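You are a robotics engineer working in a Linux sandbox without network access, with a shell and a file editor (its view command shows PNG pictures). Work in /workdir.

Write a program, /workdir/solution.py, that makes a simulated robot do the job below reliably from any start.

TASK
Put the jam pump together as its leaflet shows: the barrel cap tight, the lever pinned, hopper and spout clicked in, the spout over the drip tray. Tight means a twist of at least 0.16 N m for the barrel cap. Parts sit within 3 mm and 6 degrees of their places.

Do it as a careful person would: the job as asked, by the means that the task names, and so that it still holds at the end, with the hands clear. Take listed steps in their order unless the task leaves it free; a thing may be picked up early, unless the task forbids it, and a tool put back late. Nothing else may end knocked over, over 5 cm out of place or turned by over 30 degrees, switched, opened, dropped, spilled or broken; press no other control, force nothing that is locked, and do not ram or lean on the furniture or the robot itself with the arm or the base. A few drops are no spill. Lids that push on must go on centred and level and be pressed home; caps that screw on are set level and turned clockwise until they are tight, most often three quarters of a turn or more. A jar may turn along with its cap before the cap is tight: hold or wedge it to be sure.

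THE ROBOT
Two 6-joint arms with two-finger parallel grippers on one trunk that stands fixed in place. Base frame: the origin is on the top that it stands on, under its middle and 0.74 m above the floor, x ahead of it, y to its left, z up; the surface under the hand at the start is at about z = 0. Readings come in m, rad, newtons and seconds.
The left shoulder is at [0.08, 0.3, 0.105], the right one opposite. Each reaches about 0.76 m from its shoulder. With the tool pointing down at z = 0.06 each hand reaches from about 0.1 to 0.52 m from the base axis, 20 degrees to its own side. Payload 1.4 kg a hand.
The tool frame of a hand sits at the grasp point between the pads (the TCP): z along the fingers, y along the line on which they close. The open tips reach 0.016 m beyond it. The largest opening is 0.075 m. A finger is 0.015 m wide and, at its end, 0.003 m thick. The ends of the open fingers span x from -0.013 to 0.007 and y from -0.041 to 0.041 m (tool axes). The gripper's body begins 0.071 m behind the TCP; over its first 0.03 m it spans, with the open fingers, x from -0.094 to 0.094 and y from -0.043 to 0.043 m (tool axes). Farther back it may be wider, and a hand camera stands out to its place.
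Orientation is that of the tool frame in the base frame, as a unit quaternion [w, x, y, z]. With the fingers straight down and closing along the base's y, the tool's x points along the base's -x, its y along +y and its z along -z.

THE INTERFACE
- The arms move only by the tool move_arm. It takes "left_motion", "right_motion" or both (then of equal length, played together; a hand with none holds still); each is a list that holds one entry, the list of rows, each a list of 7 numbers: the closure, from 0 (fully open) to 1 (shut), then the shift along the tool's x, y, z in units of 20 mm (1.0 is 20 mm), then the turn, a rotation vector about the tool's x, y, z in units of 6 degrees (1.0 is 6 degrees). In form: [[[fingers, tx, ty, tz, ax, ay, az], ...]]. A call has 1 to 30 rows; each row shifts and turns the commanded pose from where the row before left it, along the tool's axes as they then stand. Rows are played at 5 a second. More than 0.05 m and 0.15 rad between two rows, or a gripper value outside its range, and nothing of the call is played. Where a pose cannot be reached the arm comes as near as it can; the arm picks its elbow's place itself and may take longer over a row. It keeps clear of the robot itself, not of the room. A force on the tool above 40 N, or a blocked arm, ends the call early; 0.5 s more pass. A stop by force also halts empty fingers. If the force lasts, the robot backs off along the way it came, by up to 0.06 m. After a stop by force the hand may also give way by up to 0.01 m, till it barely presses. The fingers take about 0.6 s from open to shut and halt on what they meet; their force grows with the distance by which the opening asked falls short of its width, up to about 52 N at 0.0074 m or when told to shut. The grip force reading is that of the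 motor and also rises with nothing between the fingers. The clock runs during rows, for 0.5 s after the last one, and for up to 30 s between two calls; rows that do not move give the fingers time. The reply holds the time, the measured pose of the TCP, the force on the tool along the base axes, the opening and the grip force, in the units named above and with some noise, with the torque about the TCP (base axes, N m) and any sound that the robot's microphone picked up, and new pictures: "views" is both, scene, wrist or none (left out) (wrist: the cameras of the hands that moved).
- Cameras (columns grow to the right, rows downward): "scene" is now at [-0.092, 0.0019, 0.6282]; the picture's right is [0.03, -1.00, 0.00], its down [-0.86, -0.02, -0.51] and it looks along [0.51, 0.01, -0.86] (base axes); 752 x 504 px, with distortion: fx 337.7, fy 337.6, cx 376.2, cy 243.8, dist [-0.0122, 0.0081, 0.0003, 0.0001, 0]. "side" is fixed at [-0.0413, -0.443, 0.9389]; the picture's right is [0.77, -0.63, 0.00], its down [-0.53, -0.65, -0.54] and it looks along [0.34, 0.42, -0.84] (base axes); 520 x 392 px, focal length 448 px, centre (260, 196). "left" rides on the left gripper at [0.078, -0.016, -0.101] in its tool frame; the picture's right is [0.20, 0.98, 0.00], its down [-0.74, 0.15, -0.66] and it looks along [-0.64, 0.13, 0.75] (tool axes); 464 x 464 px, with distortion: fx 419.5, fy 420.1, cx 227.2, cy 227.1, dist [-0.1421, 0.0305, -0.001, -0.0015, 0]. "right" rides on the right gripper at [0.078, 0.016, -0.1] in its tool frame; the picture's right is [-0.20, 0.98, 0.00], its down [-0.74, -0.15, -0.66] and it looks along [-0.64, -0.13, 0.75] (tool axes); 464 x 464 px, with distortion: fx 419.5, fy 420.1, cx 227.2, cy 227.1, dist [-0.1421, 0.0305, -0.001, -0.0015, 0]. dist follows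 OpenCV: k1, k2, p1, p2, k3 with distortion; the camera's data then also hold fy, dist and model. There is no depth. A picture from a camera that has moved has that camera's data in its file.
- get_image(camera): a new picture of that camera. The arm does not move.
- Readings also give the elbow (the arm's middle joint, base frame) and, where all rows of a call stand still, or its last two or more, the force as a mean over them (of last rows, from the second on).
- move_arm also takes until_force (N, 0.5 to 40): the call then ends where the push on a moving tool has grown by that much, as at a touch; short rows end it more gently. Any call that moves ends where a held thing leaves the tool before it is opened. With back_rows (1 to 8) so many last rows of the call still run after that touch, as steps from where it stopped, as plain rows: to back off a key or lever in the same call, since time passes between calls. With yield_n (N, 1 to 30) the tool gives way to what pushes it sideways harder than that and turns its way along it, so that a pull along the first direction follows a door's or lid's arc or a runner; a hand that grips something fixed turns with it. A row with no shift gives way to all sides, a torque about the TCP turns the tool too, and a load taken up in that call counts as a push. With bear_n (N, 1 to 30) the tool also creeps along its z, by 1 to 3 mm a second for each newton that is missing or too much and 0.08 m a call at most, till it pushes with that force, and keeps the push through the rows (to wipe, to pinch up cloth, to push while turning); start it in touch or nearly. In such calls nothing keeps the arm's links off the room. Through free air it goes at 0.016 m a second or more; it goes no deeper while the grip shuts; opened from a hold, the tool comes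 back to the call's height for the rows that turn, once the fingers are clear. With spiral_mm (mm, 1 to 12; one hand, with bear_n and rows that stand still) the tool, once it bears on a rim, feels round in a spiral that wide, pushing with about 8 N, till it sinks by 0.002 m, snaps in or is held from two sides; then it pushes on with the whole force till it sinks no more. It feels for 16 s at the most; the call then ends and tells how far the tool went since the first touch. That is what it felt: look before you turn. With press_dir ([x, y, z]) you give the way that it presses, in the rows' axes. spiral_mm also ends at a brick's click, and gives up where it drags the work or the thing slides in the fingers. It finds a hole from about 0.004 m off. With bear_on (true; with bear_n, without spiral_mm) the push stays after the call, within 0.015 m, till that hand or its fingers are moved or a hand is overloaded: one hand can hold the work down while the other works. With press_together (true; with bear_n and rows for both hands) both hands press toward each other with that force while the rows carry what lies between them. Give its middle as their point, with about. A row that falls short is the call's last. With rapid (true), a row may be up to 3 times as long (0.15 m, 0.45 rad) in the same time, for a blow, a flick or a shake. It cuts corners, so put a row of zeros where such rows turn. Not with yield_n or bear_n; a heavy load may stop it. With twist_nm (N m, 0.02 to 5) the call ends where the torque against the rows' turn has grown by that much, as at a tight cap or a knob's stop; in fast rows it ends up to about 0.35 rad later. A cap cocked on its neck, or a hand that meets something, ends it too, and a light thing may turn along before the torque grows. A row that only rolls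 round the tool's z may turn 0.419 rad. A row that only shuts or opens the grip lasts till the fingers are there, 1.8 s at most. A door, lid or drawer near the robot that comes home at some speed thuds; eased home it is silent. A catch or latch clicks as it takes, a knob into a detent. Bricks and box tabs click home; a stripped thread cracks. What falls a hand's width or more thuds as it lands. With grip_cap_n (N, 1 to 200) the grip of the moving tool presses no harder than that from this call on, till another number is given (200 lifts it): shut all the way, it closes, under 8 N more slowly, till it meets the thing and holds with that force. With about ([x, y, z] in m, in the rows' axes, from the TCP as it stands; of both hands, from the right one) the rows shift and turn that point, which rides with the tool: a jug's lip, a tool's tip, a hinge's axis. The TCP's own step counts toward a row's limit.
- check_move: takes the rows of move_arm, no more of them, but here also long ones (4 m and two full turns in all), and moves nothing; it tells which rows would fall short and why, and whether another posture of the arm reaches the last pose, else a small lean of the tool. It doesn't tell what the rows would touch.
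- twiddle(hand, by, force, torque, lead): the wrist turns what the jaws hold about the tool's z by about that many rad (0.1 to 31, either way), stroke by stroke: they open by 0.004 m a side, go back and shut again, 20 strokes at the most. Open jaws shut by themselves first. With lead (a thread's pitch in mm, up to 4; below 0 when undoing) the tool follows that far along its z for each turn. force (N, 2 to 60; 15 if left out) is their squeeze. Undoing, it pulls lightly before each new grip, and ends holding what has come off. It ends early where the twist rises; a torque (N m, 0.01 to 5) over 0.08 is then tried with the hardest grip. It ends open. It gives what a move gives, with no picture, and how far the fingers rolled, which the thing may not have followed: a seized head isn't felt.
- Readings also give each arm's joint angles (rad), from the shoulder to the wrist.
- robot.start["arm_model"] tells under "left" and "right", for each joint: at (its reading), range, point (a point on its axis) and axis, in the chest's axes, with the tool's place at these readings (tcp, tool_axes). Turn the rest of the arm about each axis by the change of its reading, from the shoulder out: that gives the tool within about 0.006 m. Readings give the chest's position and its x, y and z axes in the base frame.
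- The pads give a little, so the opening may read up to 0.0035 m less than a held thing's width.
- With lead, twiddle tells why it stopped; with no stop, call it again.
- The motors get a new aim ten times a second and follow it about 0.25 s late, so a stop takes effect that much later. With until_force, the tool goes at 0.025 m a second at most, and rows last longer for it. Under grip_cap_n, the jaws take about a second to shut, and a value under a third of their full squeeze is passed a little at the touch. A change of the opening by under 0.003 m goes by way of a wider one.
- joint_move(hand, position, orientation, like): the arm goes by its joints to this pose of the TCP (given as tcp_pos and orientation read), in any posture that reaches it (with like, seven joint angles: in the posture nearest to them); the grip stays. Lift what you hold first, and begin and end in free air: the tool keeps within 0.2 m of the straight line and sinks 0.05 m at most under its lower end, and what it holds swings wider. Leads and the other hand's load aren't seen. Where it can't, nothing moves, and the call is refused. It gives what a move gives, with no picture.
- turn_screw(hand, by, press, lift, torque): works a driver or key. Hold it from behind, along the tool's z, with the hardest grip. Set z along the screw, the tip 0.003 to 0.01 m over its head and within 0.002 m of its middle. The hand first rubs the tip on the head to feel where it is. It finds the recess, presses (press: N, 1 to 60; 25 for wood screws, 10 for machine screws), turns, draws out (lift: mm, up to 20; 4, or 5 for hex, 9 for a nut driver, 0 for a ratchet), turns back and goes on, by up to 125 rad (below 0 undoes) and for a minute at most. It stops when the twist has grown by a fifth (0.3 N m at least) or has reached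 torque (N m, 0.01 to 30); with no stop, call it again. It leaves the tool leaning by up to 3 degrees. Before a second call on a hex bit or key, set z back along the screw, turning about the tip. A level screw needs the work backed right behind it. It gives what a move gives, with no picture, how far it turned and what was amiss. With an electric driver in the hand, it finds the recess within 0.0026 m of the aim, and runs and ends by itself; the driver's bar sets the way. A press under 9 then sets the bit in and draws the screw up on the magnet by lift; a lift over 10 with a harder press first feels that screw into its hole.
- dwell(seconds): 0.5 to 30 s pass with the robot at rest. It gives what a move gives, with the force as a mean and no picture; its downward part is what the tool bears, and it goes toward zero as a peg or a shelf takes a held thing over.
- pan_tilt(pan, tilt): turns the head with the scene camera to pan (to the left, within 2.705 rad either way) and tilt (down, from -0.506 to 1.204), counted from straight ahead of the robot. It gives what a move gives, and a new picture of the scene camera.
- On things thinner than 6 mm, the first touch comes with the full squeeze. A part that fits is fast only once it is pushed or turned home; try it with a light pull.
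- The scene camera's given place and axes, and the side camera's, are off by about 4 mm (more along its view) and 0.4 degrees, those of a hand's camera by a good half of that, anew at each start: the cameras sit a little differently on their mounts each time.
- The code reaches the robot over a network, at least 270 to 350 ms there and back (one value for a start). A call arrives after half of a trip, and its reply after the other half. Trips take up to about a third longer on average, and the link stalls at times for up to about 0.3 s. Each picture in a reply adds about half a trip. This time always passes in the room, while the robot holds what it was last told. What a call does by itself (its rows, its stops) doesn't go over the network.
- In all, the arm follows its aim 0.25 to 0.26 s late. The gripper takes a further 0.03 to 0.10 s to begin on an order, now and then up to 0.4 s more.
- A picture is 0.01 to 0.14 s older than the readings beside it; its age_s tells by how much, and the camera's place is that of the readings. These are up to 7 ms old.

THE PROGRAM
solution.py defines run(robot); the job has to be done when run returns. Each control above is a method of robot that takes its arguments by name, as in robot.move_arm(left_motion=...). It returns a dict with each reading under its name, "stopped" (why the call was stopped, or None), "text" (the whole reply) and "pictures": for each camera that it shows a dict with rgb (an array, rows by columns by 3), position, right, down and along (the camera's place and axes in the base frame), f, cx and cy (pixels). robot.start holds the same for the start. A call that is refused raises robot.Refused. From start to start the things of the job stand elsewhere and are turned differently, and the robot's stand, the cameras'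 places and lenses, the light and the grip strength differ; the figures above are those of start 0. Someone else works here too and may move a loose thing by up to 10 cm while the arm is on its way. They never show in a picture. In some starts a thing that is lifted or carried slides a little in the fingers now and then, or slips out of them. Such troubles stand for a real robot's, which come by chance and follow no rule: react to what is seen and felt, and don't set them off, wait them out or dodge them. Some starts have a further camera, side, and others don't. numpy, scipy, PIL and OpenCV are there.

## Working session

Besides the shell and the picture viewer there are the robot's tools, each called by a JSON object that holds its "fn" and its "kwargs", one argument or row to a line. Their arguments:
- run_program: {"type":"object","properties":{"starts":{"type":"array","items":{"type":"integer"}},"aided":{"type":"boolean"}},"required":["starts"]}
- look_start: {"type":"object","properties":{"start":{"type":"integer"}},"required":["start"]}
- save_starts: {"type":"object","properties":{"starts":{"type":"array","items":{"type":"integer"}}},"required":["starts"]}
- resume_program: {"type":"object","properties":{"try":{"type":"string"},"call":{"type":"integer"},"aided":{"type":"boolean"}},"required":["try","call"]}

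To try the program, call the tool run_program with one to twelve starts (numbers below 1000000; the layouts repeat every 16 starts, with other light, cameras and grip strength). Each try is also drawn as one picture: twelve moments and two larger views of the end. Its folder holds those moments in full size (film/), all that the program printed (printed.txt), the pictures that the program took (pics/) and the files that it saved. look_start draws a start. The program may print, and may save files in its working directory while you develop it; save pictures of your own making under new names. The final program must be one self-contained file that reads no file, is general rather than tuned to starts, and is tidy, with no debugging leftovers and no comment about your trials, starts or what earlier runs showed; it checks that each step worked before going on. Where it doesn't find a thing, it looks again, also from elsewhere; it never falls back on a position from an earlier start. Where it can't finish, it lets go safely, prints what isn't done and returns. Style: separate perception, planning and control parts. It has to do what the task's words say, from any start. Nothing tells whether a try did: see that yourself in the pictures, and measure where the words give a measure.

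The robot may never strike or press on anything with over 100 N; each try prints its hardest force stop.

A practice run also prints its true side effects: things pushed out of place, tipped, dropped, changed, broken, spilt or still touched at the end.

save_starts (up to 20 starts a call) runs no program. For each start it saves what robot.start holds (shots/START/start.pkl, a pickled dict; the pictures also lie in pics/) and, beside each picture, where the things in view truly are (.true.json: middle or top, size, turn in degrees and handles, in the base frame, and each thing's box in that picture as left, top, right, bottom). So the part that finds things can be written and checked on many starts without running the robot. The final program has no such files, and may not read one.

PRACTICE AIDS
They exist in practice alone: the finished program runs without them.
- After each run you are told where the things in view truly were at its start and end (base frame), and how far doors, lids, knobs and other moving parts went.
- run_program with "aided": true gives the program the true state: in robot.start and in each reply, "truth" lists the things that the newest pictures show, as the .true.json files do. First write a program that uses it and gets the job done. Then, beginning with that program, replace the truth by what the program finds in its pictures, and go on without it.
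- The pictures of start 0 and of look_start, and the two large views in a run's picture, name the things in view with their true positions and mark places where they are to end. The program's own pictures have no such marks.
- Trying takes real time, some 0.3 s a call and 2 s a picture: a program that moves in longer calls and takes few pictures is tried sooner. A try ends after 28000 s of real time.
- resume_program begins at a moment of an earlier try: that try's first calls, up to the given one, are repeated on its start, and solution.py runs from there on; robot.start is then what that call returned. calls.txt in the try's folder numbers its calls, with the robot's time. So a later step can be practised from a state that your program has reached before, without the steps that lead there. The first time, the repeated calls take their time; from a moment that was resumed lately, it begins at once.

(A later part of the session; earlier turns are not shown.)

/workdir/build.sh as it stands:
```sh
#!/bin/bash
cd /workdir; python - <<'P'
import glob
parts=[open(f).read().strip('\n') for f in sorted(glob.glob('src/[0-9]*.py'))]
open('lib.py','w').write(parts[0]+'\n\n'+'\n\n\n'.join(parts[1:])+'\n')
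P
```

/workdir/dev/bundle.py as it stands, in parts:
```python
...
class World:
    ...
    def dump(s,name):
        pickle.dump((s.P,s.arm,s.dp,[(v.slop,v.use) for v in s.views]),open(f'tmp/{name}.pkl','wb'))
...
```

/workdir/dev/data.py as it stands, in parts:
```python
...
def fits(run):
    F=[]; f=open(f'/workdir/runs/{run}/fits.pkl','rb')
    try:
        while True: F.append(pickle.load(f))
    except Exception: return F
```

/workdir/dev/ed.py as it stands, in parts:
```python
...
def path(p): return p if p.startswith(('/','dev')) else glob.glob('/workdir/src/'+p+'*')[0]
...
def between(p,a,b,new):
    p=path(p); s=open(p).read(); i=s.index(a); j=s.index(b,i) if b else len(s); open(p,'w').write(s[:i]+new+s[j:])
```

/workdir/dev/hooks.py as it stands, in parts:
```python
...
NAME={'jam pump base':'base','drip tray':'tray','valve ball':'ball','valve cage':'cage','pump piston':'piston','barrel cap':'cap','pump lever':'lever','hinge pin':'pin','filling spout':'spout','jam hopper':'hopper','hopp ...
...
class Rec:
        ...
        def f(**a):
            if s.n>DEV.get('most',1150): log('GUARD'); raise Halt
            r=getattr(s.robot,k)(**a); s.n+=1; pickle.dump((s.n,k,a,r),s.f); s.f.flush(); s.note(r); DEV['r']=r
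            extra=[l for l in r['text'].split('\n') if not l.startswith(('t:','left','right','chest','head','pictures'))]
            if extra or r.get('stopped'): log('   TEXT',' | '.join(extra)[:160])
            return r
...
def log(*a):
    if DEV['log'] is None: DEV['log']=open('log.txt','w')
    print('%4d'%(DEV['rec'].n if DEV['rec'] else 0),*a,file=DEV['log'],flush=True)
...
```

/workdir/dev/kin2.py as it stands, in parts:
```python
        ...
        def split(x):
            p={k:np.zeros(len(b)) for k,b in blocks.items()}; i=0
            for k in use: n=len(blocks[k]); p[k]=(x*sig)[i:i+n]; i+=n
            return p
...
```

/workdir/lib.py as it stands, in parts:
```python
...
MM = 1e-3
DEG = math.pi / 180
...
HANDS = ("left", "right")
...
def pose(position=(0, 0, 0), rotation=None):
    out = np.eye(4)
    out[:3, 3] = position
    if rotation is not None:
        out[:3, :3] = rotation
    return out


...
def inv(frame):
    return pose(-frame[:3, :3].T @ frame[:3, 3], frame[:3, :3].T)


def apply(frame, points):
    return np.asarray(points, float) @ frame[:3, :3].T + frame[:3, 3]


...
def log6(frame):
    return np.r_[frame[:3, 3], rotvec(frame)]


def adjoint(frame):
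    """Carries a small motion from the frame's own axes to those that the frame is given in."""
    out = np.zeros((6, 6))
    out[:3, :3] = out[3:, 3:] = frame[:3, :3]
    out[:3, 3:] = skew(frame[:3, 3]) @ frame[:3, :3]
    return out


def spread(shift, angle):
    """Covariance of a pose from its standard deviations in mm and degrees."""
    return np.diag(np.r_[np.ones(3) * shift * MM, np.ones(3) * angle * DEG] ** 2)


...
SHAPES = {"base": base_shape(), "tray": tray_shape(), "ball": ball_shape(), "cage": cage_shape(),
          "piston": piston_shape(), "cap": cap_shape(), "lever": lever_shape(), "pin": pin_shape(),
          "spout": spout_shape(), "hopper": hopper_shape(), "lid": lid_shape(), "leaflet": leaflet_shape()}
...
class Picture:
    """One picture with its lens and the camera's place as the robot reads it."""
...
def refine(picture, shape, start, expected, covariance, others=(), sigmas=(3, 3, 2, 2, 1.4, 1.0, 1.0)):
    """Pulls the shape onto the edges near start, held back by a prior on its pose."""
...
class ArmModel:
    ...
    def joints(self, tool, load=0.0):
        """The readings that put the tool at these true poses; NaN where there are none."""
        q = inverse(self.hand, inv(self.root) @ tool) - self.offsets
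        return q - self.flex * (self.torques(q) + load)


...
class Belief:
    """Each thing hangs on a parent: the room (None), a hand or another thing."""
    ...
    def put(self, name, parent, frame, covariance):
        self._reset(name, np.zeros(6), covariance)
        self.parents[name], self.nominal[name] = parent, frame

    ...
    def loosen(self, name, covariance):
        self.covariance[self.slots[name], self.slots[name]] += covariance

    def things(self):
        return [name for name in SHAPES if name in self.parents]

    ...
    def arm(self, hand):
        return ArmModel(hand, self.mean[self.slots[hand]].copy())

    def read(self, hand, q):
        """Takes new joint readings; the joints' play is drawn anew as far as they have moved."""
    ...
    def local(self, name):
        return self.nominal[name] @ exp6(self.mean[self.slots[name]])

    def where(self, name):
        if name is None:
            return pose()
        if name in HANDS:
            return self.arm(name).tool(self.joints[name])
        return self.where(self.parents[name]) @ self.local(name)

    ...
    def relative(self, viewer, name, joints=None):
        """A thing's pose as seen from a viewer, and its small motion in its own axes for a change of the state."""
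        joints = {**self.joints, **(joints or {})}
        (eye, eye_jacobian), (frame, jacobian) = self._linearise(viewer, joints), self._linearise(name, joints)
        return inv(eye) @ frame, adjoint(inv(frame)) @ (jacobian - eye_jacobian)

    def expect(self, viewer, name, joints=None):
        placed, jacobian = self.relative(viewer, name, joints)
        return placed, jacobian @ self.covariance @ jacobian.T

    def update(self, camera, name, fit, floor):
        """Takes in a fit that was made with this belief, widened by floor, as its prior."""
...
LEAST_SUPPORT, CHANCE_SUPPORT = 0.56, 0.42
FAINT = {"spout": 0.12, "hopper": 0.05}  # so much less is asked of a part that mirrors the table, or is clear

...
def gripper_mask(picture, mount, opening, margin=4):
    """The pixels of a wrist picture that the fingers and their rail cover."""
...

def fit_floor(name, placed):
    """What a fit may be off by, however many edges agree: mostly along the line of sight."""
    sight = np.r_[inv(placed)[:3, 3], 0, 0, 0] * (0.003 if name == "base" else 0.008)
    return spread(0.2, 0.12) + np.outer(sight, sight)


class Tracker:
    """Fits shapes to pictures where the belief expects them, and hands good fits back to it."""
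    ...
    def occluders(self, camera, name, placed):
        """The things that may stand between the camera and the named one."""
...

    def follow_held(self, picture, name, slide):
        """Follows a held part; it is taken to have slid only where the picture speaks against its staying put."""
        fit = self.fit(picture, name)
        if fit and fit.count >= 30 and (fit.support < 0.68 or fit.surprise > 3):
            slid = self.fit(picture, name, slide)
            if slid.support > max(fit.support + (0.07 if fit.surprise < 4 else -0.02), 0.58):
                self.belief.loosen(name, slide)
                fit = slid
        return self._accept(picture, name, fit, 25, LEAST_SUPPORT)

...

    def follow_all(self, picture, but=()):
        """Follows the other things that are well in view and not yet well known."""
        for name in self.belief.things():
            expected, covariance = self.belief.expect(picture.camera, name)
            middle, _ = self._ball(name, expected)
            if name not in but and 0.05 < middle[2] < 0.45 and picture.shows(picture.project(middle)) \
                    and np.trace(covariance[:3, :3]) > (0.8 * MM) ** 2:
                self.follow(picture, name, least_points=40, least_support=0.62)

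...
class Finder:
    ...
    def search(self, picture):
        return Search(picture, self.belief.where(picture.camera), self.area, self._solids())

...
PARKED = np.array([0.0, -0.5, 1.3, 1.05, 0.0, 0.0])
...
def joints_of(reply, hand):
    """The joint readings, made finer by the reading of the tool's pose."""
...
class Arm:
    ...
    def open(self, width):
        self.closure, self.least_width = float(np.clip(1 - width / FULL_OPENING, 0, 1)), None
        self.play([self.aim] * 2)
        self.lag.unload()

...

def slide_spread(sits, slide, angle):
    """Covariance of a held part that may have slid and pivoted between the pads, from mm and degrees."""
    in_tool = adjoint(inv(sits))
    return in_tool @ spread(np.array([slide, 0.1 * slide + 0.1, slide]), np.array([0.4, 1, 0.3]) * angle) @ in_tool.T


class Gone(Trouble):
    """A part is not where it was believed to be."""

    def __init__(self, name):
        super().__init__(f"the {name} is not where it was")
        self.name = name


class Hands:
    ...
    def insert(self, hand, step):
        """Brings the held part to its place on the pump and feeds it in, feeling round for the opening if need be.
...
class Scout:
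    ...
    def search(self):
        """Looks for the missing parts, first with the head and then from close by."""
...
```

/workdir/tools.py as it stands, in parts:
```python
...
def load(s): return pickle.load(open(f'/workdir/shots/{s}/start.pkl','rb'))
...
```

```bash
cd /workdir && cat > tmp/v.py <<'EOF'
from dev.scans import *
import re
np.set_printoptions(linewidth=200,suppress=True,precision=1)
for run in [r.split('/')[-1] for r in sorted(glob.glob('runs/019_*')+glob.glob('runs/02[01]_*'))]:
    R={n:r for n,k,a,r in read(run) if 'wrist' in str(a.get('views'))}
    held=None; cur=None; rows=[]
    FF={(f[0],f[2]):f for f in fits(run)}
    def flush():
        global rows
        for a,b in zip(rows,rows[1:]):
            d=b[2]-a[2]
            if np.linalg.norm(d)>4: print(run[-2:],a[0],b[0],b[1],'tool',d,'world',b[3]@d,'tilt true',b[4],'if rigid %.0f'%(math.acos((b[3]@rows[0][3].T)[2,2])/DEG))
        rows=[]
    last=None
    for l in open(f'runs/{run}/log.txt'):
        m=re.search(r'MOVE (\w+)',l)
        if m: flush(); cur=m[1]; held=None; last=None
        if 'shut w' in l and 'True' in l and not held and last is not None: held=cur; rows=[]
        if 'push ' in l or 'TROUBLE' in l or 'seating' in l: flush(); held=None; last=None
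        m=re.search(r'(\d+) +fit (\w) (\w+) (OK |BAD) sup (\S+) n (\d+) sur (\S+) d \[(.*?)\] \[(.*?)\] vs truth \[(.*)\]',l)
        if m and m[3]==cur and cur!='ball':
            n=int(m[1]); e=np.array(m[10].split(),float); f=FF[n,cur]; h=f[1].split()[0]; r=R.get(n)
            if r is None: continue
            last=1
            if not held: continue
            T=[t for t in r.get('truth') or [] if NAME.get(t['name'])==cur]
            if not T: continue
            Rt=Rotation.from_quat(np.roll(r[h+'_orientation'],-1)).as_matrix(); C=Picture(r['pictures'][h]).frame
            lo,hi=SHAPES[cur].bounds; P=f[4] if m[4]=='OK ' else f[3]
            mid=lambda P: Rt.T@(C[:3,:3]@apply(P,(-.0255,0,.0205) if cur=='spout' else (lo+hi)/2))*1000
            if not rows: rows.append((n,cur,mid(f[3]),Rt,0))
            rows.append((n,cur,mid(P)-Rt.T@e,Rt,T[0].get('tilt')))
    flush()
EOF
python -c "import sys; sys.path.insert(0,'/workdir'); exec(open('/workdir/tmp/v.py').read())" | head -90
```

```text
48 367 370 lever tool [ 3.5  2.1 -2.2] world [-4.3  1.9  0.2] tilt true 2 if rigid 8
49 175 175 piston tool [10.2  0.9 14.6] world [ -1.1   0.5 -17.8] tilt true 1 if rigid 0
49 197 197 piston tool [ 5.3  0.  -1.5] world [-4.7 -2.6 -1.3] tilt true 98 if rigid 0
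49 536 536 spout tool [ 1.4  4.9 -1.5] world [-4.7 -2.2  1.1] tilt true 0 if rigid 0
52 393 397 lever tool [ 4.3 -2.9 -1. ] world [-4.1 -2.9 -1.7] tilt true 5 if rigid 10
53 622 622 hopper tool [ 1.5 -0.7 -3.7] world [-0.2 -3.6  1.8] tilt true 1 if rigid 0
55 149 149 cage tool [ 2.6 -1.8  3.6] world [-1.5 -1.3 -4.4] tilt true 0 if rigid 0
55 183 183 piston tool [10.8 -1.9 14.7] world [ -1.   -0.2 -18.3] tilt true 1 if rigid 0
55 185 191 piston tool [ 7.1  1.1 -8. ] world [-6.2  8.6  1.5] tilt true 14 if rigid 3
55 191 197 piston tool [ 3.5 -1.7 -3.9] world [-4.7  2.6 -1. ] tilt true 9 if rigid 19
55 628 628 lid tool [ 6.1 -1.3 10.5] world [ -0.4  -1.5 -12.1] tilt true 0 if rigid 0
57 199 199 cage tool [-2.4  1.4 -3.3] world [-1.5  0.6  4. ] tilt true 5 if rigid 0
59 412 412 piston tool [ 8.2 -1.4 12.8] world [ -3.   -0.8 -15. ] tilt true 1 if rigid 0
59 895 895 hopper tool [ 1.9  0.  -3.6] world [-2.4 -2.5  2.2] tilt true 2 if rigid 0
62 246 246 cage tool [6.8 0.2 4.3] world [-1.7 -1.7 -7.7] tilt true 0 if rigid 0
62 500 500 lever tool [ 5.5 -1.8  0.3] world [-1.3  3.8 -4.2] tilt true 2 if rigid 0
62 610 610 spout tool [ 1.4  3.  -3.7] world [-3.2  2.6  2.7] tilt true 10 if rigid 0
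62 703 707 hopper tool [-0.8 -0.3  3.9] world [ 2.5 -1.3 -2.9] tilt true 4 if rigid 1
67 210 210 cap tool [ 2.3  2.8 -2.5] world [-3.9  1.9  0.6] tilt true 1 if rigid 0
70 57 60 tray tool [ 0.5 -1.9  3.6] world [-1.6 -1.2 -3.6] tilt true 0 if rigid 1
72 165 165 piston tool [5.6 0.7 8.8] world [ -0.    0.6 -10.4] tilt true 1 if rigid 0
72 345 352 lever tool [8.4 0.6 7.2] world [  3.5  -2.7 -10.2] tilt true 8 if rigid 8
72 407 407 lever tool [ 3.8 -1.4 -3.2] world [-1.2 -5.   1. ] tilt true 2 if rigid 0
72 498 498 spout tool [ 4.6 -0.5  0.3] world [ 0.8 -3.7 -2.6] tilt true 1 if rigid 0Traceback (most recent call last):
  File "<string>", line 1, in <module>
    import sys; sys.path.insert(0,'/workdir'); exec(open('/workdir/tmp/v.py').read())
                                               ~~~~^^^^^^^^^^^^^^^^^^^^^^^^^^^^^^^^^^
  File "<string>", line 19, in <module>
  File "<string>", line 12, in flush
ValueError: math domain error
```

```bash
cd /workdir && cat src/32_belief.py; cat dev/scans.py; python - <<'EOF'
import pickle,sys
sys.path.insert(0,'/workdir')
EOF
```

```text
# ======================================================================================
# Perception, part 2: a Kalman filter over the arms' errors, the cameras' mounts and the things' poses
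# ======================================================================================

OFFSET, SLOP, FLEX, ROOT = slice(0, 6), slice(6, 12), slice(12, 18), slice(18, 24)
SLOP_SPREAD = np.array([0.13, 0.07, 0.09, 0.1, 0.1, 0.12]) * DEG


def on_table(shift, angle):
    """Covariance of a thing that stands on the table, from mm and degrees."""
    return spread(np.array([shift, shift, 0.15]), np.array([0.05, 0.05, angle]))


class ArmModel:
    """Where an arm truly is for given joint readings."""

    def __init__(self, hand, errors):
        self.hand, self.offsets, self.flex = hand, errors[OFFSET] + errors[SLOP], errors[FLEX]
        foot = pose(arm_root(hand))
        self.root = foot @ exp6(errors[ROOT]) @ inv(foot)

    def torques(self, q):
        return gravity_torques(self.hand, link_frames(self.hand, q))

    def frames(self, q, load=0.0):
        return self.root @ link_frames(self.hand, q + self.offsets + self.flex * (self.torques(q) + load))

    def tool(self, q, load=0.0):
        return self.frames(q, load)[..., 6, :, :]

    def joints(self, tool, load=0.0):
        """The readings that put the tool at these true poses; NaN where there are none."""
        q = inverse(self.hand, inv(self.root) @ tool) - self.offsets
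        return q - self.flex * (self.torques(q) + load)


def arm_prior(hand):
    """Mean and covariance of an arm's errors; in a usual posture they nearly cancel at the fingertips."""
    mean = np.zeros(24)
    mean[FLEX] = np.array([0, 0.035, 0.08, 0.4, 0.7, 0]) * DEG
    root = np.diag(np.r_[np.array([0.8, 0.8, 1.3, 3.2, 1.8, 2.6]) * DEG, SLOP_SPREAD,
                         np.array([0.01, 0.025, 0.06, 0.15, 0.3, 0.01]) * DEG,
                         np.array([5, 5, 4]) * MM, np.array([0.5, 0.6, 0.02]) * DEG])
    frames = link_frames(hand, np.array([0.3, 0.45, 1.45, 1.2, 0, 0]))
    root[18:21, OFFSET] = -arm_jacobian(hand, frames, frames[6, :3, 3])[:3] @ root[OFFSET, OFFSET]
    return mean, root @ root.T


class Belief:
    """Each thing hangs on a parent: the room (None), a hand or another thing."""

    def __init__(self):
        self.mean, self.covariance = np.zeros(0), np.zeros((0, 0))
        self.slots, self.parents, self.nominal = {}, {}, {}
        self.joints, self.openings = {}, dict.fromkeys(HANDS, FULL_OPENING)
        for hand in HANDS:
            self._reset(hand, *arm_prior(hand))
            self.put(hand + " camera", hand, CAMERA_MOUNT[hand], spread(np.array([1.8, 1.8, 2.5]), 0.25))
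        self.put("head", None, pose(), spread(0.01, 0.001))
        self.put("scene camera", "head", pose(), spread(np.array([3.5, 3.5, 5]), 0.4))

    def _reset(self, name, mean, covariance):
        if name not in self.slots:
            self.slots[name] = slice(len(self.mean), len(self.mean) + len(mean))
            self.mean, self.covariance = np.r_[self.mean, mean], np.pad(self.covariance, (0, len(mean)))
        slot = self.slots[name]
        self.covariance[slot], self.covariance[:, slot] = 0, 0
        self.mean[slot], self.covariance[slot, slot] = mean, covariance

    def put(self, name, parent, frame, covariance):
        self._reset(name, np.zeros(6), covariance)
        self.parents[name], self.nominal[name] = parent, frame

    def forget(self, name):
        self.parents.pop(name, None)

    def loosen(self, name, covariance):
        self.covariance[self.slots[name], self.slots[name]] += covariance

    def things(self):
        return [name for name in SHAPES if name in self.parents]

    def held(self, hand):
        return next((name for name in self.things() if self.parents[name] == hand), None)

    def arm(self, hand):
        return ArmModel(hand, self.mean[self.slots[hand]].copy())

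    def read(self, hand, q):
        """Takes new joint readings; the joints' play is drawn anew as far as they have moved."""
        moved = np.abs(q - self.joints.get(hand, q)).max()
        self.joints[hand] = q
        if moved > 0.2 * DEG:
            kept = 0.9 * math.exp(-moved / 0.5)
            index = np.arange(len(self.mean))[self.slots[hand]][SLOP]
            self.mean[index] *= kept
            self.covariance[index] *= kept
            self.covariance[:, index] *= kept
            self.covariance[index, index] += (1 - kept ** 2) * SLOP_SPREAD ** 2

    def local(self, name):
        return self.nominal[name] @ exp6(self.mean[self.slots[name]])

    def where(self, name):
        if name is None:
            return pose()
        if name in HANDS:
            return self.arm(name).tool(self.joints[name])
        return self.where(self.parents[name]) @ self.local(name)

    def _linearise(self, name, joints):
        """A pose in the room, and its small motion in the room's axes for a change of the state."""
        if name is None:
            return pose(), np.zeros((6, len(self.mean)))
        if name in HANDS:
            model, jacobian = self.arm(name), np.zeros((6, len(self.mean)))
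            frames = model.frames(joints[name])
            twists = arm_jacobian(name, frames, np.zeros(3))
            jacobian[:, self.slots[name]] = np.c_[twists, twists, twists * model.torques(joints[name]),
                                                  adjoint(pose(arm_root(name)))]
            return frames[6], jacobian
        parent, jacobian = self._linearise(self.parents[name], joints)
        frame = parent @ self.local(name)
        jacobian[:, self.slots[name]] += adjoint(frame)
        return frame, jacobian

    def relative(self, viewer, name, joints=None):
        """A thing's pose as seen from a viewer, and its small motion in its own axes for a change of the state."""
        joints = {**self.joints, **(joints or {})}
        (eye, eye_jacobian), (frame, jacobian) = self._linearise(viewer, joints), self._linearise(name, joints)
        return inv(eye) @ frame, adjoint(inv(frame)) @ (jacobian - eye_jacobian)

    def expect(self, viewer, name, joints=None):
        placed, jacobian = self.relative(viewer, name, joints)
        return placed, jacobian @ self.covariance @ jacobian.T

    def update(self, camera, name, fit, floor):
        """Takes in a fit that was made with this belief, widened by floor, as its prior."""
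        before = self.mean.copy()
        for _ in range(3):
            placed, jacobian = self.relative(camera, name)
            cross = self.covariance @ jacobian.T
            expected = jacobian @ cross + floor
            surprise = log6(inv(placed) @ fit.placed) + jacobian @ (self.mean - before)
            self.mean = before + cross @ np.linalg.solve(expected, surprise)
        shrink = cross @ np.linalg.solve(fit.information @ expected + np.eye(6), fit.information) @ cross.T
        self.covariance -= (shrink + shrink.T) / 2


import sys,glob; sys.path.insert(0,'/workdir')
from dev.data import *
def scans(pat='tmp/rp/*'):
    for f in sorted(glob.glob('/workdir/'+pat+'/scan_*.pkl')):
        d=pickle.load(open(f,'rb')); p=Picture(d['data'],d['cam']); p.blocked=np.unpackbits(d['blocked'])[:p.height*p.width].reshape(p.height,p.width)>0
        d['tag']=f.split('/')[-2][-2:]+':%d'%d['n']; d['p']=p; yield d
def solids(d,but=()):
    return [(STAND,pose())]+[(SHAPES[n],F) for n,F in d['things'].items() if n not in but]+[(SURROUNDINGS,d['things']['leaflet'])]
def search(d,but=()): return Search(d['p'],d['camera'],d['area'],solids(d,but))
def shown(d,but=()):
    S=search(d,but); im=d['p'].rgb.copy(); im[~S.open_table]=im[~S.open_table]//2+(60,0,60)
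    return label(np.ascontiguousarray(im),d['tag'])
```

```bash
cd /workdir && cat > dev/mk_held.py <<'EOF'
"held pictures before the first push -> tmp/held.pkl"
from dev.scans import *
import re
class U(pickle.Unpickler):
    def find_class(s,m,n): return getattr(sys.modules['lib'],n) if m in('solution','__main__','sol') or m.startswith('solution') else super().find_class(m,n)
out=[]
for run in [r.split('/')[-1] for r in sorted(glob.glob('runs/019_*')+glob.glob('runs/02[01]_*'))]:
    R={n:r for n,k,a,r in read(run) if 'wrist' in str(a.get('views'))}
    held=cur=last=first=None; FF={(f[0],f[2]):f for f in fits(run)}; b=Belief.__new__(Belief); seen=set()
    for l in open(f'runs/{run}/log.txt'):
        m=re.search(r'STEP (\w+)',l)
        if m: ck=U(open(f'runs/{run}/ck_{m[1]}.pkl','rb')).load(); vars(b).update(ck[1])
        m=re.search(r'MOVE (\w+).*',l)
        if m: cur=m[1] if 'PINCH' not in l and 'MEET' not in l else None; held=last=first=None
        if 'shut w' in l and 'True' in l and not held and last is not None: held=cur
        if 'push ' in l or 'TROUBLE' in l or 'seating' in l: held=last=None
        m=re.search(r'(\d+) +fit (\w) (\w+) (OK |BAD) sup (\S+) n (\d+) sur (\S+) d \[(.*?)\] \[(.*?)\] vs truth \[(.*)\]',l)
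        if m and m[3]==cur and cur!='ball':
            n=int(m[1]); e=np.array(m[10].split(),float)*MM; f=FF[n,cur]; h=f[1].split()[0]; r=R.get(n)
            if r is None: continue
            last=1
            if not held: e0=e; continue
            T=[t for t in r.get('truth') or [] if NAME.get(t['name'])==cur]
            if not T: continue
            b.joints[h]=joints_of(r,h); C=b.where(h+' camera'); Rb=b.where('base')[:3,:3]
            lo,hi=SHAPES[cur].bounds; P=f[4] if m[4]=='OK ' else f[3]; mid=(-.0255,0,.0205) if cur=='spout' else (lo+hi)/2
            if first is None: first=f[3]; k=0
            out.append(dict(run=run,n=n,k=k,name=cur,hand=h,data=r['pictures'][h],mount=b.local(h+' camera'),width=r[h+'_width'],first=first,old=P,C=C,mid=np.array(mid),
                            true=apply(P,mid)-C[:3,:3].T@Rb@e,e0=Rb@e0,tilt=T[0].get('tilt'),things={x:b.where(x) for x in b.things() if x=='base' or b.parents[x]=='base'})); k+=1
pickle.dump(out,open('tmp/held.pkl','wb')); print(len(out))
EOF
python -m dev.mk_held; ls -la tmp/held.pkl; cat dev/data.py | head -20
```

```text
934
-rw-r--r-- 1 agent agent 605444872 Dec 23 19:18 tmp/held.pkl
"test pictures with truth: head() -> (tag, Picture, camera pose, {name: pose}, reply)"
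import sys,glob; sys.path.insert(0,'/workdir')
from dev.rec import *
from tools import *
import lib
from lib import *
exec(open('/workdir/dev/hooks.py').read().split('class Rec')[0])
def head():
    for d in sorted(glob.glob('/workdir/runs/01[56]_*')):
        R=read(d.split('/')[-1]); T={}
        for n,k,a,r in R:
            for t in r.get('truth') or []:
                if NAME.get(t['name'],t['name']) in SHAPES: T[NAME.get(t['name'],t['name'])]=truepose(t)
        yield d[-2:],[r for n,k,a,r in R[-3:]],T,R[0][3]
def fits(run):
    F=[]; f=open(f'/workdir/runs/{run}/fits.pkl','rb')
    try:
        while True: F.append(pickle.load(f))
    except Exception: return F
```

```bash
cd /workdir && cat > tmp/e.py <<'EOF'
import sys; sys.path.insert(0,'/workdir')
from dev.ed import *
sub('34_','''    sight = np.r_[inv(placed)[:3, 3], 0, 0, 0] * (0.003 if name == "base" else 0.008)''','''    sight = np.r_[inv(placed)[:3, 3], 0, 0, 0] * {"base": 0.003, "tray": 0.04}.get(name, 0.008)''')
between('34_','''    def follow_held(''','''    def follow_all(''','''    def _fits_near(self, picture, name, places, covariance):
        """A fit near each of the places in the camera's axes, and its support, which is less for few edges."""
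        others = self.occluders(picture.camera, name, places[0])
        fits = [refine(picture, SHAPES[name], placed, placed, covariance + fit_floor(name, placed), others)
                for placed in places]
        supports = [np.average((fit.support + FAINT.get(name, 0), CHANCE_SUPPORT), weights=(fit.count, 12))
                    for fit in fits]
        return fits, np.array(supports)

    def fits_on_pump(self, picture, name, places, covariance):
        """Fits a part near each of the places; gives the poses in the base's frame, and their support."""
        base = self.belief.relative(picture.camera, "base")[0]
        fits, supports = self._fits_near(picture, name, base @ places, covariance)
        return inv(base) @ np.array([fit.placed for fit in fits]), supports

    def follow_held(self, picture, name):
        """Follows a held part, which may have slid down between the pads or, more seldom, pivoted."""
        belief = self.belief
        sits, hand = belief.local(name), belief.parents[name]
        belief.loosen(name, slide_spread(sits, 0.2, 0.4))
        down = sits[:3, :3].T @ (-belief.where(hand)[2, :3] * (1, 0, 1))
        expected, covariance = belief.expect(picture.camera, name)
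        along = np.outer(np.r_[down, 0, 0, 0], np.r_[down, 0, 0, 0]) * (2 * MM) ** 2
        places = np.array([expected @ pose(drop * down) for drop in DROPS])
        fits, supports = self._fits_near(picture, name, places, covariance + along)
        self.dbg = fits, supports, [log6(inv(expected) @ fit.placed)[:3] @ down for fit in fits]
        return None

''')
sub('34_','''def fit_floor(''','''def slide_spread(sits, slide, angle):
    """Covariance of a held part that may have slid and pivoted between the pads, from mm and degrees."""
    in_tool = adjoint(inv(sits))
    return in_tool @ spread(np.array([slide, 0.1 * slide + 0.1, slide]), np.array([0.4, 1, 0.3]) * angle) @ in_tool.T


def fit_floor(''')
between('60_','def slide_spread(','class Gone','')
sub('34_','''FAINT = {''','''DROPS = np.arange(0, 22, 3) * MM         # how far a part may slide down in the fingers
FAINT = {''')
EOF
python tmp/e.py; ./build.sh; cat > dev/t_held.py <<'EOF'
from dev.scans import *
np.set_printoptions(linewidth=220,suppress=True,precision=1)
H=pickle.load(open('tmp/held.pkl','rb'))
def setup(d,start='first'):
    b=Belief(); h=d['hand']; b.joints={x:PARKED for x in HANDS}; b.put(h+' camera',h,d['mount'],spread(.3,.1)); b.joints[h]=b.arm(h).joints(d['C']@inv(d['mount']))
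    for n,F in d['things'].items():
        if n!=d['name']: b.put(n,None,F,spread(1,1))
    sits=d['mount']@d[start]; b.put(d['name'],h,sits,slide_spread(sits,1,2)+spread(.3,1))
    p=Picture(d['data'],h+' camera'); p.blocked=gripper_mask(p,d['mount'],d['width']); return b,p
def err(d,P): return d['C'][:3,:3]@(apply(P,d['mid'])-d['true'])*1000
if __name__=='__main__':
    out=[]
    for d in H:
        b,p=setup(d); T=Tracker(b); f0=T.fit(p,d['name']); T.follow_held(p,d['name']); fs,s,drops=T.dbg
        out.append((d['run'][-2:],d['n'],d['k'],d['name'],err(d,d['first']),err(d,d['old']),s,np.array(drops)*1000,[err(d,f.placed) for f in fs],[f.count for f in fs],f0 and (f0.support,f0.surprise,err(d,f0.placed))))
    pickle.dump(out,open('tmp/held_out.pkl','wb'))
EOF
time python -m dev.t_held; cat > tmp/v.py <<'EOF'
import pickle,numpy as np
np.set_printoptions(linewidth=220,suppress=True,precision=1)
O=pickle.load(open('tmp/held_out.pkl','rb'))
for r,n,k,name,e0,eo,s,dr,es,c,f0 in O:
    j=s.argmax()
    if (e0[2]>4 and k<2) or (e0[2]<=4 and dr[j]-dr[0]>2.5 and s[j]-s[0]>.015): print(r,n,k,name,'SLID' if e0[2]>4 else '----','first',e0,'old',eo,'new',es[j],'%.1f'%dr[j],(s*100).astype(int),c[0],c[j])
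EOF
python tmp/v.py
```

```text
49 175 0 piston SLID first [ 1.1 -0.9 17.9] old [-1.7 -2.4  9.4] new [ 1.2 -1.2  1.6] 16.4 [45 49 56 60 72 86 82 70] 247 151
52 408 3 lever ---- first [3.2 0.5 0.3] old [ 2.   1.2 -2.5] new [  3.7   0.9 -20.2] 19.2 [28 30 28 25 29 28 29 31] 76 166
55 149 0 cage SLID first [1.8 1.4 4.3] old [ 0.9  1.8 -0.1] new [ 1.7  1.7 -0.9] 5.2 [52 73 85 54 52 31 33 34] 144 158
55 154 1 cage SLID first [1.6 0.3 5.1] old [ 1.4  0.8 -0.1] new [ 1.5  0.8 -0.2] 5.3 [47 83 82 52 47 32 31 33] 145 159
55 183 0 piston SLID first [ 1.   0.2 18.3] old [ 1.   0.2 18.3] new [0.4 0.4 0.4] 17.9 [37 46 46 60 62 75 80 69] 266 183
55 185 1 piston SLID first [ 3.   1.  18.1] old [ 3.   1.  18.1] new [2.4 0.8 0.2] 17.9 [31 41 43 56 59 75 80 77] 266 183
55 628 0 lid SLID first [ 1.1  1.1 12.1] old [1.  1.  0.3] new [1.  1.  0.3] 11.8 [24 23 26 52 84 43 29 31] 249 280
55 631 1 lid SLID first [ 0.2  1.9 11.7] old [ 0.4  1.6 -0.3] new [ 0.4  1.6 -0.3] 12.0 [21 26 27 41 81 41 26 28] 248 281
57 152 1 cage ---- first [2.1 1.3 1.3] old [ 2.4  1.7 -1.1] new [ 2.5  1.7 -1.2] 2.5 [37 78 45 34 22 22 21 20] 155 164
59 412 0 piston SLID first [ 1.6  0.9 15.1] old [1.3 1.9 4.6] new [1.4 0.4 1.2] 13.9 [36 53 54 56 73 78 73 59] 251 164
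59 414 1 piston SLID first [-1.3  0.3 14.7] old [-0.6  0.3  2.8] new [ 0.5  0.5 -0.5] 15.1 [43 52 55 62 73 75 68 64] 253 169
62 246 0 cage SLID first [1.7 1.6 7.5] old [-0.3 -0.5  8.2] new [ 2.   1.7 -1.4] 8.9 [45 54 54 65 57 40 40 36] 66 24
62 500 0 lever SLID first [ 2.  -3.7  4.2] old [ 1.5 -1.6  1. ] new [ 1.5 -2.3  0.9] 3.8 [44 74 46 43 35 34 32 28] 74 75
62 504 1 lever SLID first [ 4.9 -0.   6. ] old [ 3.9 -0.4  2.7] new [ 4.6 -1.5  4.6] 3.3 [53 47 34 32 27 26 24 27] 82 82
62 707 1 hopper SLID first [-0.8  1.8  4.2] old [-0.7  2.2  3.7] new [ 3.6  0.3 -0.8] 5.0 [42 49 48 33 31 32 32 31] 223 238
62 713 2 hopper ---- first [-0.8  1.2  3.5] old [-0.7  1.6  3. ] new [ 4.  -0.4 -1.7] 5.2 [37 46 45 36 35 36 32 36] 225 239
62 716 3 hopper ---- first [-1.9  0.9  3. ] old [-1.8  1.3  2.5] new [ 3.  -0.7 -2.2] 5.2 [37 47 45 36 35 34 34 35] 227 238
70 60 1 tray ---- first [0.4 2.  3.9] old [-0.6  1.2 -0.6] new [-0.6  1.2 -0.7] 4.6 [28 53 78 48 38 41 43 45] 226 227
72 165 0 piston SLID first [ 0.  -0.6 10.4] old [ 0.  -0.6 10.4] new [-0.1 -0.4  1.5] 8.9 [56 58 80 84 64 68 65 57] 261 233
72 169 1 piston SLID first [-0.1  0.9  9.4] old [0.1 0.9 0.5] new [ 0.4  0.8 -0. ] 9.4 [50 51 75 77 58 65 60 53] 262 234
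72 352 1 lever SLID first [-2.4  1.8  9.6] old [-2.4  0.5  3.4] new [-2.7  0.9  2.6] 0.0 [55 65 58 52 43 38 36 30] 96 117
72 498 0 spout ---- first [-0.9  3.7  2.6] old [-0.8  3.1  0.6] new [-0.8  3.2  0.5] 2.4 [47 86 40 38 34 29 30 28] 143 148
72 502 1 spout ---- first [ 0.7 -1.7  2.5] old [ 0.6 -1.9  0.2] new [ 0.7 -2.   0.1] 2.8 [54 83 36 37 38 30 29 31] 143 148
72 506 2 spout ---- first [ 1.1 -0.7  1.8] old [ 0.9 -0.9 -0.5] new [ 1.  -0.9 -0.6] 2.7 [52 77 38 41 42 39 44 40] 144 149
74 392 1 lever SLID first [-1.9 -1.   4.7] old [-0.9  0.5  1.7] new [ 0.8  1.2 -1.4] 5.3 [69 60 58 56 55 41 31 29] 101 101
76 63 1 tray SLID first [1.1 0.3 4.9] old [0.6 0.6 4.5] new [ 0.2  0.2 -0.3] 5.2 [37 41 63 46 36 37 40 49] 199 221
77 228 1 piston ---- first [ 0.4 -1.1 -1.7] old [ 1.3 -0.1 -0.2] new [ 0.5 -1.  -5.9] 4.3 [60 62 61 52 55 54 51 53] 237 205
77 233 2 piston ---- first [-0.1 -1.7 -1.5] old [ 0.7 -0.9  0.1] new [-0.  -1.7 -7.5] 6.0 [61 64 65 58 58 57 56 58] 234 191
77 235 3 piston ---- first [ 0.1 -1.5 -1.2] old [ 0.9 -0.6  0.4] new [ 0.3 -1.2 -7.4] 6.3 [61 66 66 58 61 58 55 58] 234 192
77 574 1 hopper ---- first [ 0.  -1.6 -1.5] old [-0.4 -0.4  0.4] new [ 1.9 -1.6 -4.4] 2.9 [37 40 28 21 19 29 27 33] 256 259
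79 190 0 piston SLID first [-0.3  1.5 17.1] old [-0.3  2.1 12.6] new [-0.3  1.4  2.4] 14.7 [41 57 58 61 77 82 80 68] 251 179
79 193 1 piston SLID first [-1.1  2.2 16.6] old [-1.1  2.2 11.5] new [-1.   2.1  1.9] 14.7 [45 57 62 63 79 84 81 66] 251 177
79 247 1 cap SLID first [1.8 1.1 8.5] old [1.2 1.  0.4] new [1.3 1.  0.4] 8.1 [40 30 73 83 44 43 35 37] 153 175
79 386 1 lever SLID first [-4.3  2.5  6.1] old [-3.1  2.2  4.1] new [-4.6  2.7  2. ] 4.2 [83 84 82 80 78 53 50 47] 107 109
79 581 0 hopper SLID first [-1.2  0.6 14.8] old [-1.2  0.6 14.8] new [-1.   1.3  2.3] 12.5 [26 29 36 34 61 58 51 32] 261 244
79 586 1 hopper SLID first [-1.  -1.7 16. ] old [-1.  -1.7 16. ] new [-2.2 -1.5  1.7] 14.3 [36 35 33 42 43 56 50 36] 264 243
87 147 2 cage ---- first [-1.6  0.7 -5.1] old [ 0.  -0.2 -1.9] new [-4.3  1.1 -9.4] 4.3 [51 44 56 31 26 30 36 37] 147 130
88 72 1 tray SLID first [ 0.6 -1.3  7.7] old [ 0.6  0.5 -4.2] new [ 0.7 -1.8 -4. ] 11.6 [50 56 58 72 74 71 49 48] 216 226
88 398 1 lever SLID first [-2.4 -0.   4.4] old [-2.5 -0.   2.6] new [-2.7 -0.5  3.4] -1.2 [81 66 61 49 32 28 23 19] 87 87
91 77 1 tray SLID first [1.7 2.5 5.2] old [-2.   1.6  3.6] new [ 0.5  3.  -0.7] 6.0 [29 50 64 84 55 42 52 45] 213 219
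91 563 2 hopper ---- first [ 1.4  1.6 -2.5] old [0.4 0.2 0.7] new [ 2.1  1.3 -5.5] 3.0 [40 42 35 28 28 31 30 27] 283 280
real	4m7.850s
user	4m0.035s
sys	0m7.667s
```

```bash
cd /workdir && sed -n '/STEP spout/,/STEP hopper/p' runs/021_start88/log.txt | grep -v "fit . \(lid\|hopper\|lever\|cap\|piston\|tray\|pin\|cage\|ball\|leaflet\|base\)\|misses\|settle\|route" | cut -c1-170 | head -75
```

```text
 506 STEP spout
 507   MOVE spout 1.49 right ('93/35', array([-4.1,  1.1, 36.1])) False  0.1s
 514      fit r spout OK  sup 0.68 n 144 sur 3.1 d [ 1.2  6.6 -0. ] [ 0.2  0.  -6.6] vs truth [-5.1  1.7 -0.5]
 516      fit r spout OK  sup 0.66 n 165 sur 0.5 d [ 0.4  0.  -0.3] [0.1 0.  0. ] vs truth [-4.8  0.8 -0.5]
 518      fit r spout OK  sup 0.59 n 196 sur 0.8 d [ 0.3 -0.2 -0.3] [0.1 0.1 0.1] vs truth [-4.7  0.8 -0.5]
 523     shut w 20.7 F 47.4 True
 525      fit r spout OK  sup 0.64 n 143 sur 2.8 d [-0.   0.1  0.2] [1.8 4.3 1.1] vs truth [-3.7  2.5  2.3]
 529      fit r spout OK  sup 0.57 n 141 sur 0.9 d [-0.4  0.2  0.4] [-0.3 -0.2 -0.1] vs truth [1.1 1.8 1.6]
 535      fit r spout OK  sup 0.63 n 141 sur 0.7 d [ 0.  -0.   0.2] [-0.2 -0.2  0.1] vs truth [0.7 2.3 1.4]
 539    push spout -16/39 in hand [18.1  0.2 30.9] [ -19.7 -139.6    7.3] vs truth [1.1 2.8 0.9]
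 540     bear F0.0 at [-8.6 14.3 78. ] off [1.3 0.1 1.6] rot [ 0.1 -0.2 -0.2] Fread [ 0.5  0.3 -0.7] w 20.7 Tz 0.00
 541     bear F0.0 at [-9.  14.2 75.8] off [0.9 0.  0.8] rot [ 0.2 -0.1 -0.2] Fread [-0.1 -1.  -0.4] w 20.7 Tz -0.02
 542     bear F0.0 at [-10.2  14.5  72.1] off [-0.3  0.3 -0.7] rot [-0.   0.2 -0. ] Fread [-0.8 -0.2 -0.7] w 20.7 Tz 0.00
 543     bear F0.0 at [-9.6 14.  71.3] off [ 0.3 -0.2  2.2] rot [-0.   0.1 -0.1] Fread [-1.9  0.5  3.5] w 20.7 Tz 0.02
 544     bear F0.0 at [-10.7  14.2  69.9] off [-0.8  0.   1.6] rot [-0.   0.2 -0.1] Fread [ 0.8 -0.3  0.3] w 20.7 Tz 0.00
 545     bear F0.0 at [-10.1  14.2  65.7] off [-0.2  0.  -1.2] rot [ 0.  -0.  -0.2] Fread [0.9 0.5 0.5] w 20.7 Tz -0.01
 546     bear F0.0 at [-10.   14.3  63.2] off [-0.1  0.1  0.5] rot [-0.  -0.2 -0.2] Fread [-1.9  0.4  0.5] w 20.7 Tz 0.04
 547     bear F0.0 at [-10.   14.6  62.6] off [-0.1  0.4  2.4] rot [ 0.  -0.1 -0.1] Fread [-0.8 -0.7  2.9] w 20.7 Tz 0.00
 548     bear F2.5 at [-9.5 13.8 62.6] off [ 0.4 -0.4  3.1] rot [-0.  -0.6 -0. ] Fread [-0.6  1.5  5.9] w 20.7 Tz 0.01
 549    TEXT heard: snap
 549     bear F5.0 at [-7.8 14.7 62.2] off [2.1 0.5 2.6] rot [ 0.1 -0.6  0.2] Fread [ 0.4 -0.6  6.4] w 20.7 Tz 0.01
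 550     bear F1.5 at [-8.  14.  62.1] off [-0.3 -0.7 -0.1] rot [-0.2  0.2 -0.2] Fread [-0.2 -0.6  0.4] w 20.7 Tz 0.02
 550    inserted spout short 0.0 [0.061, 0.104]
 553    seating spout -0.16 slant 0.58 [-1.   0.8  9.4] vs truth [ 1.3 -1.8 -1.3]
 553   INSPECT spout False [-1.   0.8  9.4] TRUE off [-1.2 -2.9  1.6] tilt 0 yaw 6
 553 TROUBLE the spout is not home
 554   MOVE spout 1.09 right ('-3/20', array([-2.3,  0.6, 36.4])) False  0.0s
 559      fit r spout OK  sup 0.73 n 139 sur 1.6 d [-0.2 -0.2  0.5] [-0.5 -0.8 -2.3] vs truth [ 0.9 -0.8 -1.4]
 561      fit r spout OK  sup 0.73 n 166 sur 2.1 d [-0.4  0.4  0.9] [-0.1 -0.1  0.6] vs truth [ 0.5 -0.6 -1.2]
 564     shut w 20.7 F 47.6 True
 565    TEXT heard: pop
 566      fit r spout OK  sup 0.73 n 136 sur 0.8 d [-0.   0.4  0.2] [0.7 0.2 0.5] vs truth [ 0.4 -1.  -1.2]
 569      fit r spout OK  sup 0.74 n 137 sur 0.7 d [ 0.3 -0.1 -0.3] [ 0.  -0.1  0.2] vs truth [ 0.4 -1.3 -1.3]
 574      fit r spout OK  sup 0.76 n 136 sur 0.4 d [ 0.1 -0.2 -0.2] [-0.1  0.  -0. ] vs truth [ 0.7 -2.4 -1.4]
 578      fit r spout OK  sup 0.75 n 136 sur 0.3 d [ 0.1 -0.1 -0.1] [-0.1  0.  -0. ] vs truth [ 0.8 -0.8 -1. ]
 578    push spout -16/20 in hand [ 9.6  0.2 35.2] [ -21.6 -158.4    4.6] vs truth [ 0.8 -0.6 -1.1]
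 579     bear F0.0 at [-9.5 14.6 75.2] off [ 0.4  0.4 -1.2] rot [-0.2 -0.1  0.1] Fread [0.5 0.1 0.1] w 20.7 Tz 0.03
 580     bear F0.0 at [-9.8 13.9 71.3] off [ 0.1 -0.3 -0.8] rot [-0.1 -0.1 -0. ] Fread [ 0.9 -0.1  0.2] w 20.7 Tz 0.03
 581     bear F0.0 at [-9.4 14.6 67.6] off [ 0.5  0.4 -0.7] rot [-0.1  0.   0.1] Fread [-1.9 -0.2 -1.8] w 20.7 Tz 0.08
 582     bear F0.0 at [-9.3 13.2 65.9] off [ 0.6 -1.   1.3] rot [-0.1 -0.1 -0.1] Fread [-0.1  0.   1. ] w 20.7 Tz -0.03
 583     bear F0.0 at [-9.5 13.6 64. ] off [ 0.4 -0.6  1. ] rot [-0.  -0.1 -0.1] Fread [ 0.8  1.6 -0.5] w 20.7 Tz 0.00
 584     bear F0.0 at [-9.5 13.7 62.3] off [ 0.4 -0.5  1.3] rot [-0.1 -0.1 -0. ] Fread [-0.7  0.   0.5] w 20.7 Tz -0.03
 585    TEXT heard: snap
 585     bear F0.0 at [-9.4 14.9 61.2] off [0.5 0.7 1.9] rot [ 0.1 -0.2  0.1] Fread [-0.1 -1.2  0.7] w 20.7 Tz -0.03
 586     bear F1.5 at [-9.2 13.6 61.5] off [ 0.2 -1.3  0.2] rot [ 0.1 -0.1 -0.2] Fread [1.2 0.2 1.4] w 20.7 Tz -0.04
 586    inserted spout short 0.0 [0.062, 0.103]
 590    seating spout 0.19 slant 0.79 [-1.1  0.4  1.3] vs truth [ 0.5 -0.6 -1.4]
 590   INSPECT spout True [-1.1  0.4  1.3] TRUE off [-1.1  1.   1.6] tilt 0 yaw -3
 590 CHECKPOINT hopper cpu 62
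 590 STEP hopper
```

```bash
cd /workdir && grep -h "INSPECT spout" runs/019_*/log.txt runs/02[01]_*/log.txt | cut -c1-100; grep -n "def spout_shape" -A22 src/22_parts.py
```

```text
 519   INSPECT spout False [1.8 6.  5.9] TRUE off [-214.7  190.3  -73.4] tilt 90 yaw 0
 572   INSPECT spout False [-0.6  5.2 14.6] TRUE off [-214.7  190.3  -73.4] tilt 90 yaw 0
 618   INSPECT spout False [-1.3 16.8  8.2] TRUE off [-214.7  190.3  -73.4] tilt 90 yaw 0
 667   INSPECT spout False [2.9 5.4 1.6] TRUE off [-214.7  190.3  -73.4] tilt 90 yaw 0
 718   INSPECT spout False [-6.9 10.5 14.9] TRUE off [-214.7  190.3  -73.4] tilt 90 yaw 0
 560   INSPECT spout True [-1.4  0.5  1. ] TRUE off [-1.4 -1.4  1.6] tilt 0 yaw 1
 718   INSPECT spout True [-1.5  0.7  0.3] TRUE off [-1.6 -0.2  1.6] tilt 0 yaw 0
 609   INSPECT spout True [-1.   0.3  0.7] TRUE off [-1.3  0.4  1.6] tilt 0 yaw -1
 563   INSPECT spout True [-0.7  0.2  0.4] TRUE off [-1.6 -0.2  1.6] tilt 0 yaw 1
 577   INSPECT spout True [-0.2  0.8  1.2] TRUE off [-1.6 -0.7  2.6] tilt 0 yaw 0
 617   INSPECT spout True [-1.4  1.   0.3] TRUE off [-1.7  0.3  1.6] tilt 0 yaw -1
 842   INSPECT spout False [-2.   0.8  6. ] TRUE off [-0.9 -2.7  1.6] tilt 0 yaw 5
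 881   INSPECT spout True [-0.5  1.4  3.7] TRUE off [-1.7  0.4  1.6] tilt 0 yaw -3
 624   INSPECT spout True [-0.6  0.2  2.2] TRUE off [-1.2 -0.8  1.6] tilt 0 yaw 3
 545   INSPECT spout True [0.2 0.5 0.9] TRUE off [-1.6  0.8  2.6] tilt 1 yaw -3
 588   INSPECT spout True [-1.   0.5  0.2] TRUE off [-1.6 -0.2  1.6] tilt 0 yaw -1
 526   INSPECT spout True [-0.5  0.2  0.5] TRUE off [-1.9  0.7  1.6] tilt 0 yaw -1
 462   INSPECT spout True [-1.3  0.6  1.8] TRUE off [-0.8 -0.9  1.6] tilt 0 yaw 0
 522   INSPECT spout True [-1.4  0.8  0.6] TRUE off [-1.1  1.   1.6] tilt 0 yaw -2
 539   INSPECT spout True [-0.9  0.1  0.4] TRUE off [-1.7  0.4  1.6] tilt 0 yaw -1
 552   INSPECT spout True [-1.5  1.   0.5] TRUE off [-1.1  0.   1.6] tilt 0 yaw 0
 557   INSPECT spout True [-0.6  0.5  0.1] TRUE off [-1.6 -0.7  1.6] tilt 0 yaw 0
 569   INSPECT spout True [-0.7  0.2  0.6] TRUE off [-1.7  0.4  1.6] tilt 0 yaw -1
 553   INSPECT spout True [-0.6  0.1  0.6] TRUE off [-1.4  1.   1.6] tilt 0 yaw -1
 562   INSPECT spout True [-0.6  0.1  0.6] TRUE off [-1.4 -1.4  1.6] tilt 0 yaw 1
 522   INSPECT spout True [-1.1  0.4  0.3] TRUE off [-1.6 -0.2  1.6] tilt 0 yaw 0
 782   INSPECT spout True [-0.8  0.1  0.5] TRUE off [-1.3  0.4  1.6] tilt 0 yaw -1
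 553   INSPECT spout True [-0.8  0.4  0.3] TRUE off [-1.6 -0.2  1.6] tilt 0 yaw -1
 553   INSPECT spout False [-1.   0.8  9.4] TRUE off [-1.2 -2.9  1.6] tilt 0 yaw 6
 590   INSPECT spout True [-1.1  0.4  1.3] TRUE off [-1.1  1.   1.6] tilt 0 yaw -3
 522   INSPECT spout True [-1.7  1.1  1.2] TRUE off [-1.7  0.3  1.6] tilt 0 yaw -1
 541   INSPECT spout True [-1.   0.6  3. ] TRUE off [-0.8 -1.7  1.6] tilt 0 yaw 2
 502   INSPECT spout True [-0.8  0.3  0.3] TRUE off [-1.2 -1.   1.6] tilt 0 yaw 1
 488   INSPECT spout True [-1.1  0.4  0.6] TRUE off [-1.2 -0.8  1.6] tilt 0 yaw 1
108:def spout_shape():
109-    """Its origin is under the stem; the tube points along -x."""
110-    s = Shape(1.5, "grey")
111-    s.drum(0, 0, 11.1, 13.5, 38.8, rims=[(9.65, 39.6), (11.1, 13.5)])
112-    s.drum(0, 0, 7.05, 0, 13.5, rims=[(7.05, 1.5)])
113-    root, bend, tip = (-11, 0, 30.5), (-35, 0, 31.2), (-59.7, 0, 35)
114-    s.rod(root, bend, 3.7)
115-    s.limb(bend, tip, 3.55, 2.75)
116-    s.cylinder(bend, tip, 2.75)
117-    s.circle(tip, 2.75, unit(np.subtract(tip, bend)))
118-    return s
119-
120-
121-def hopper_shape():
122-    s = Shape(2.0, "blue")
123-    s.drum(0, 0, 26.8, 0, 19.5, rims=[(26.8, 0), (26.8, 19.5), (23.1, 19.5)])
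124-    s.opaque, s.colour = 1, None
125-    s.limb((0, 0, 19.5), (0, 0, 64), 27.6, 46.1)
126-    s.drum(0, 0, 46.1, 64, 104, rims=[(47.1, 104), (42.9, 104)])
127-    s.cylinder((0, 0, 19.5), (0, 0, 42), 35)
128-    s.cylinder((0, 0, 42), (0, 0, 64), 44)
129-    return s
130-
```

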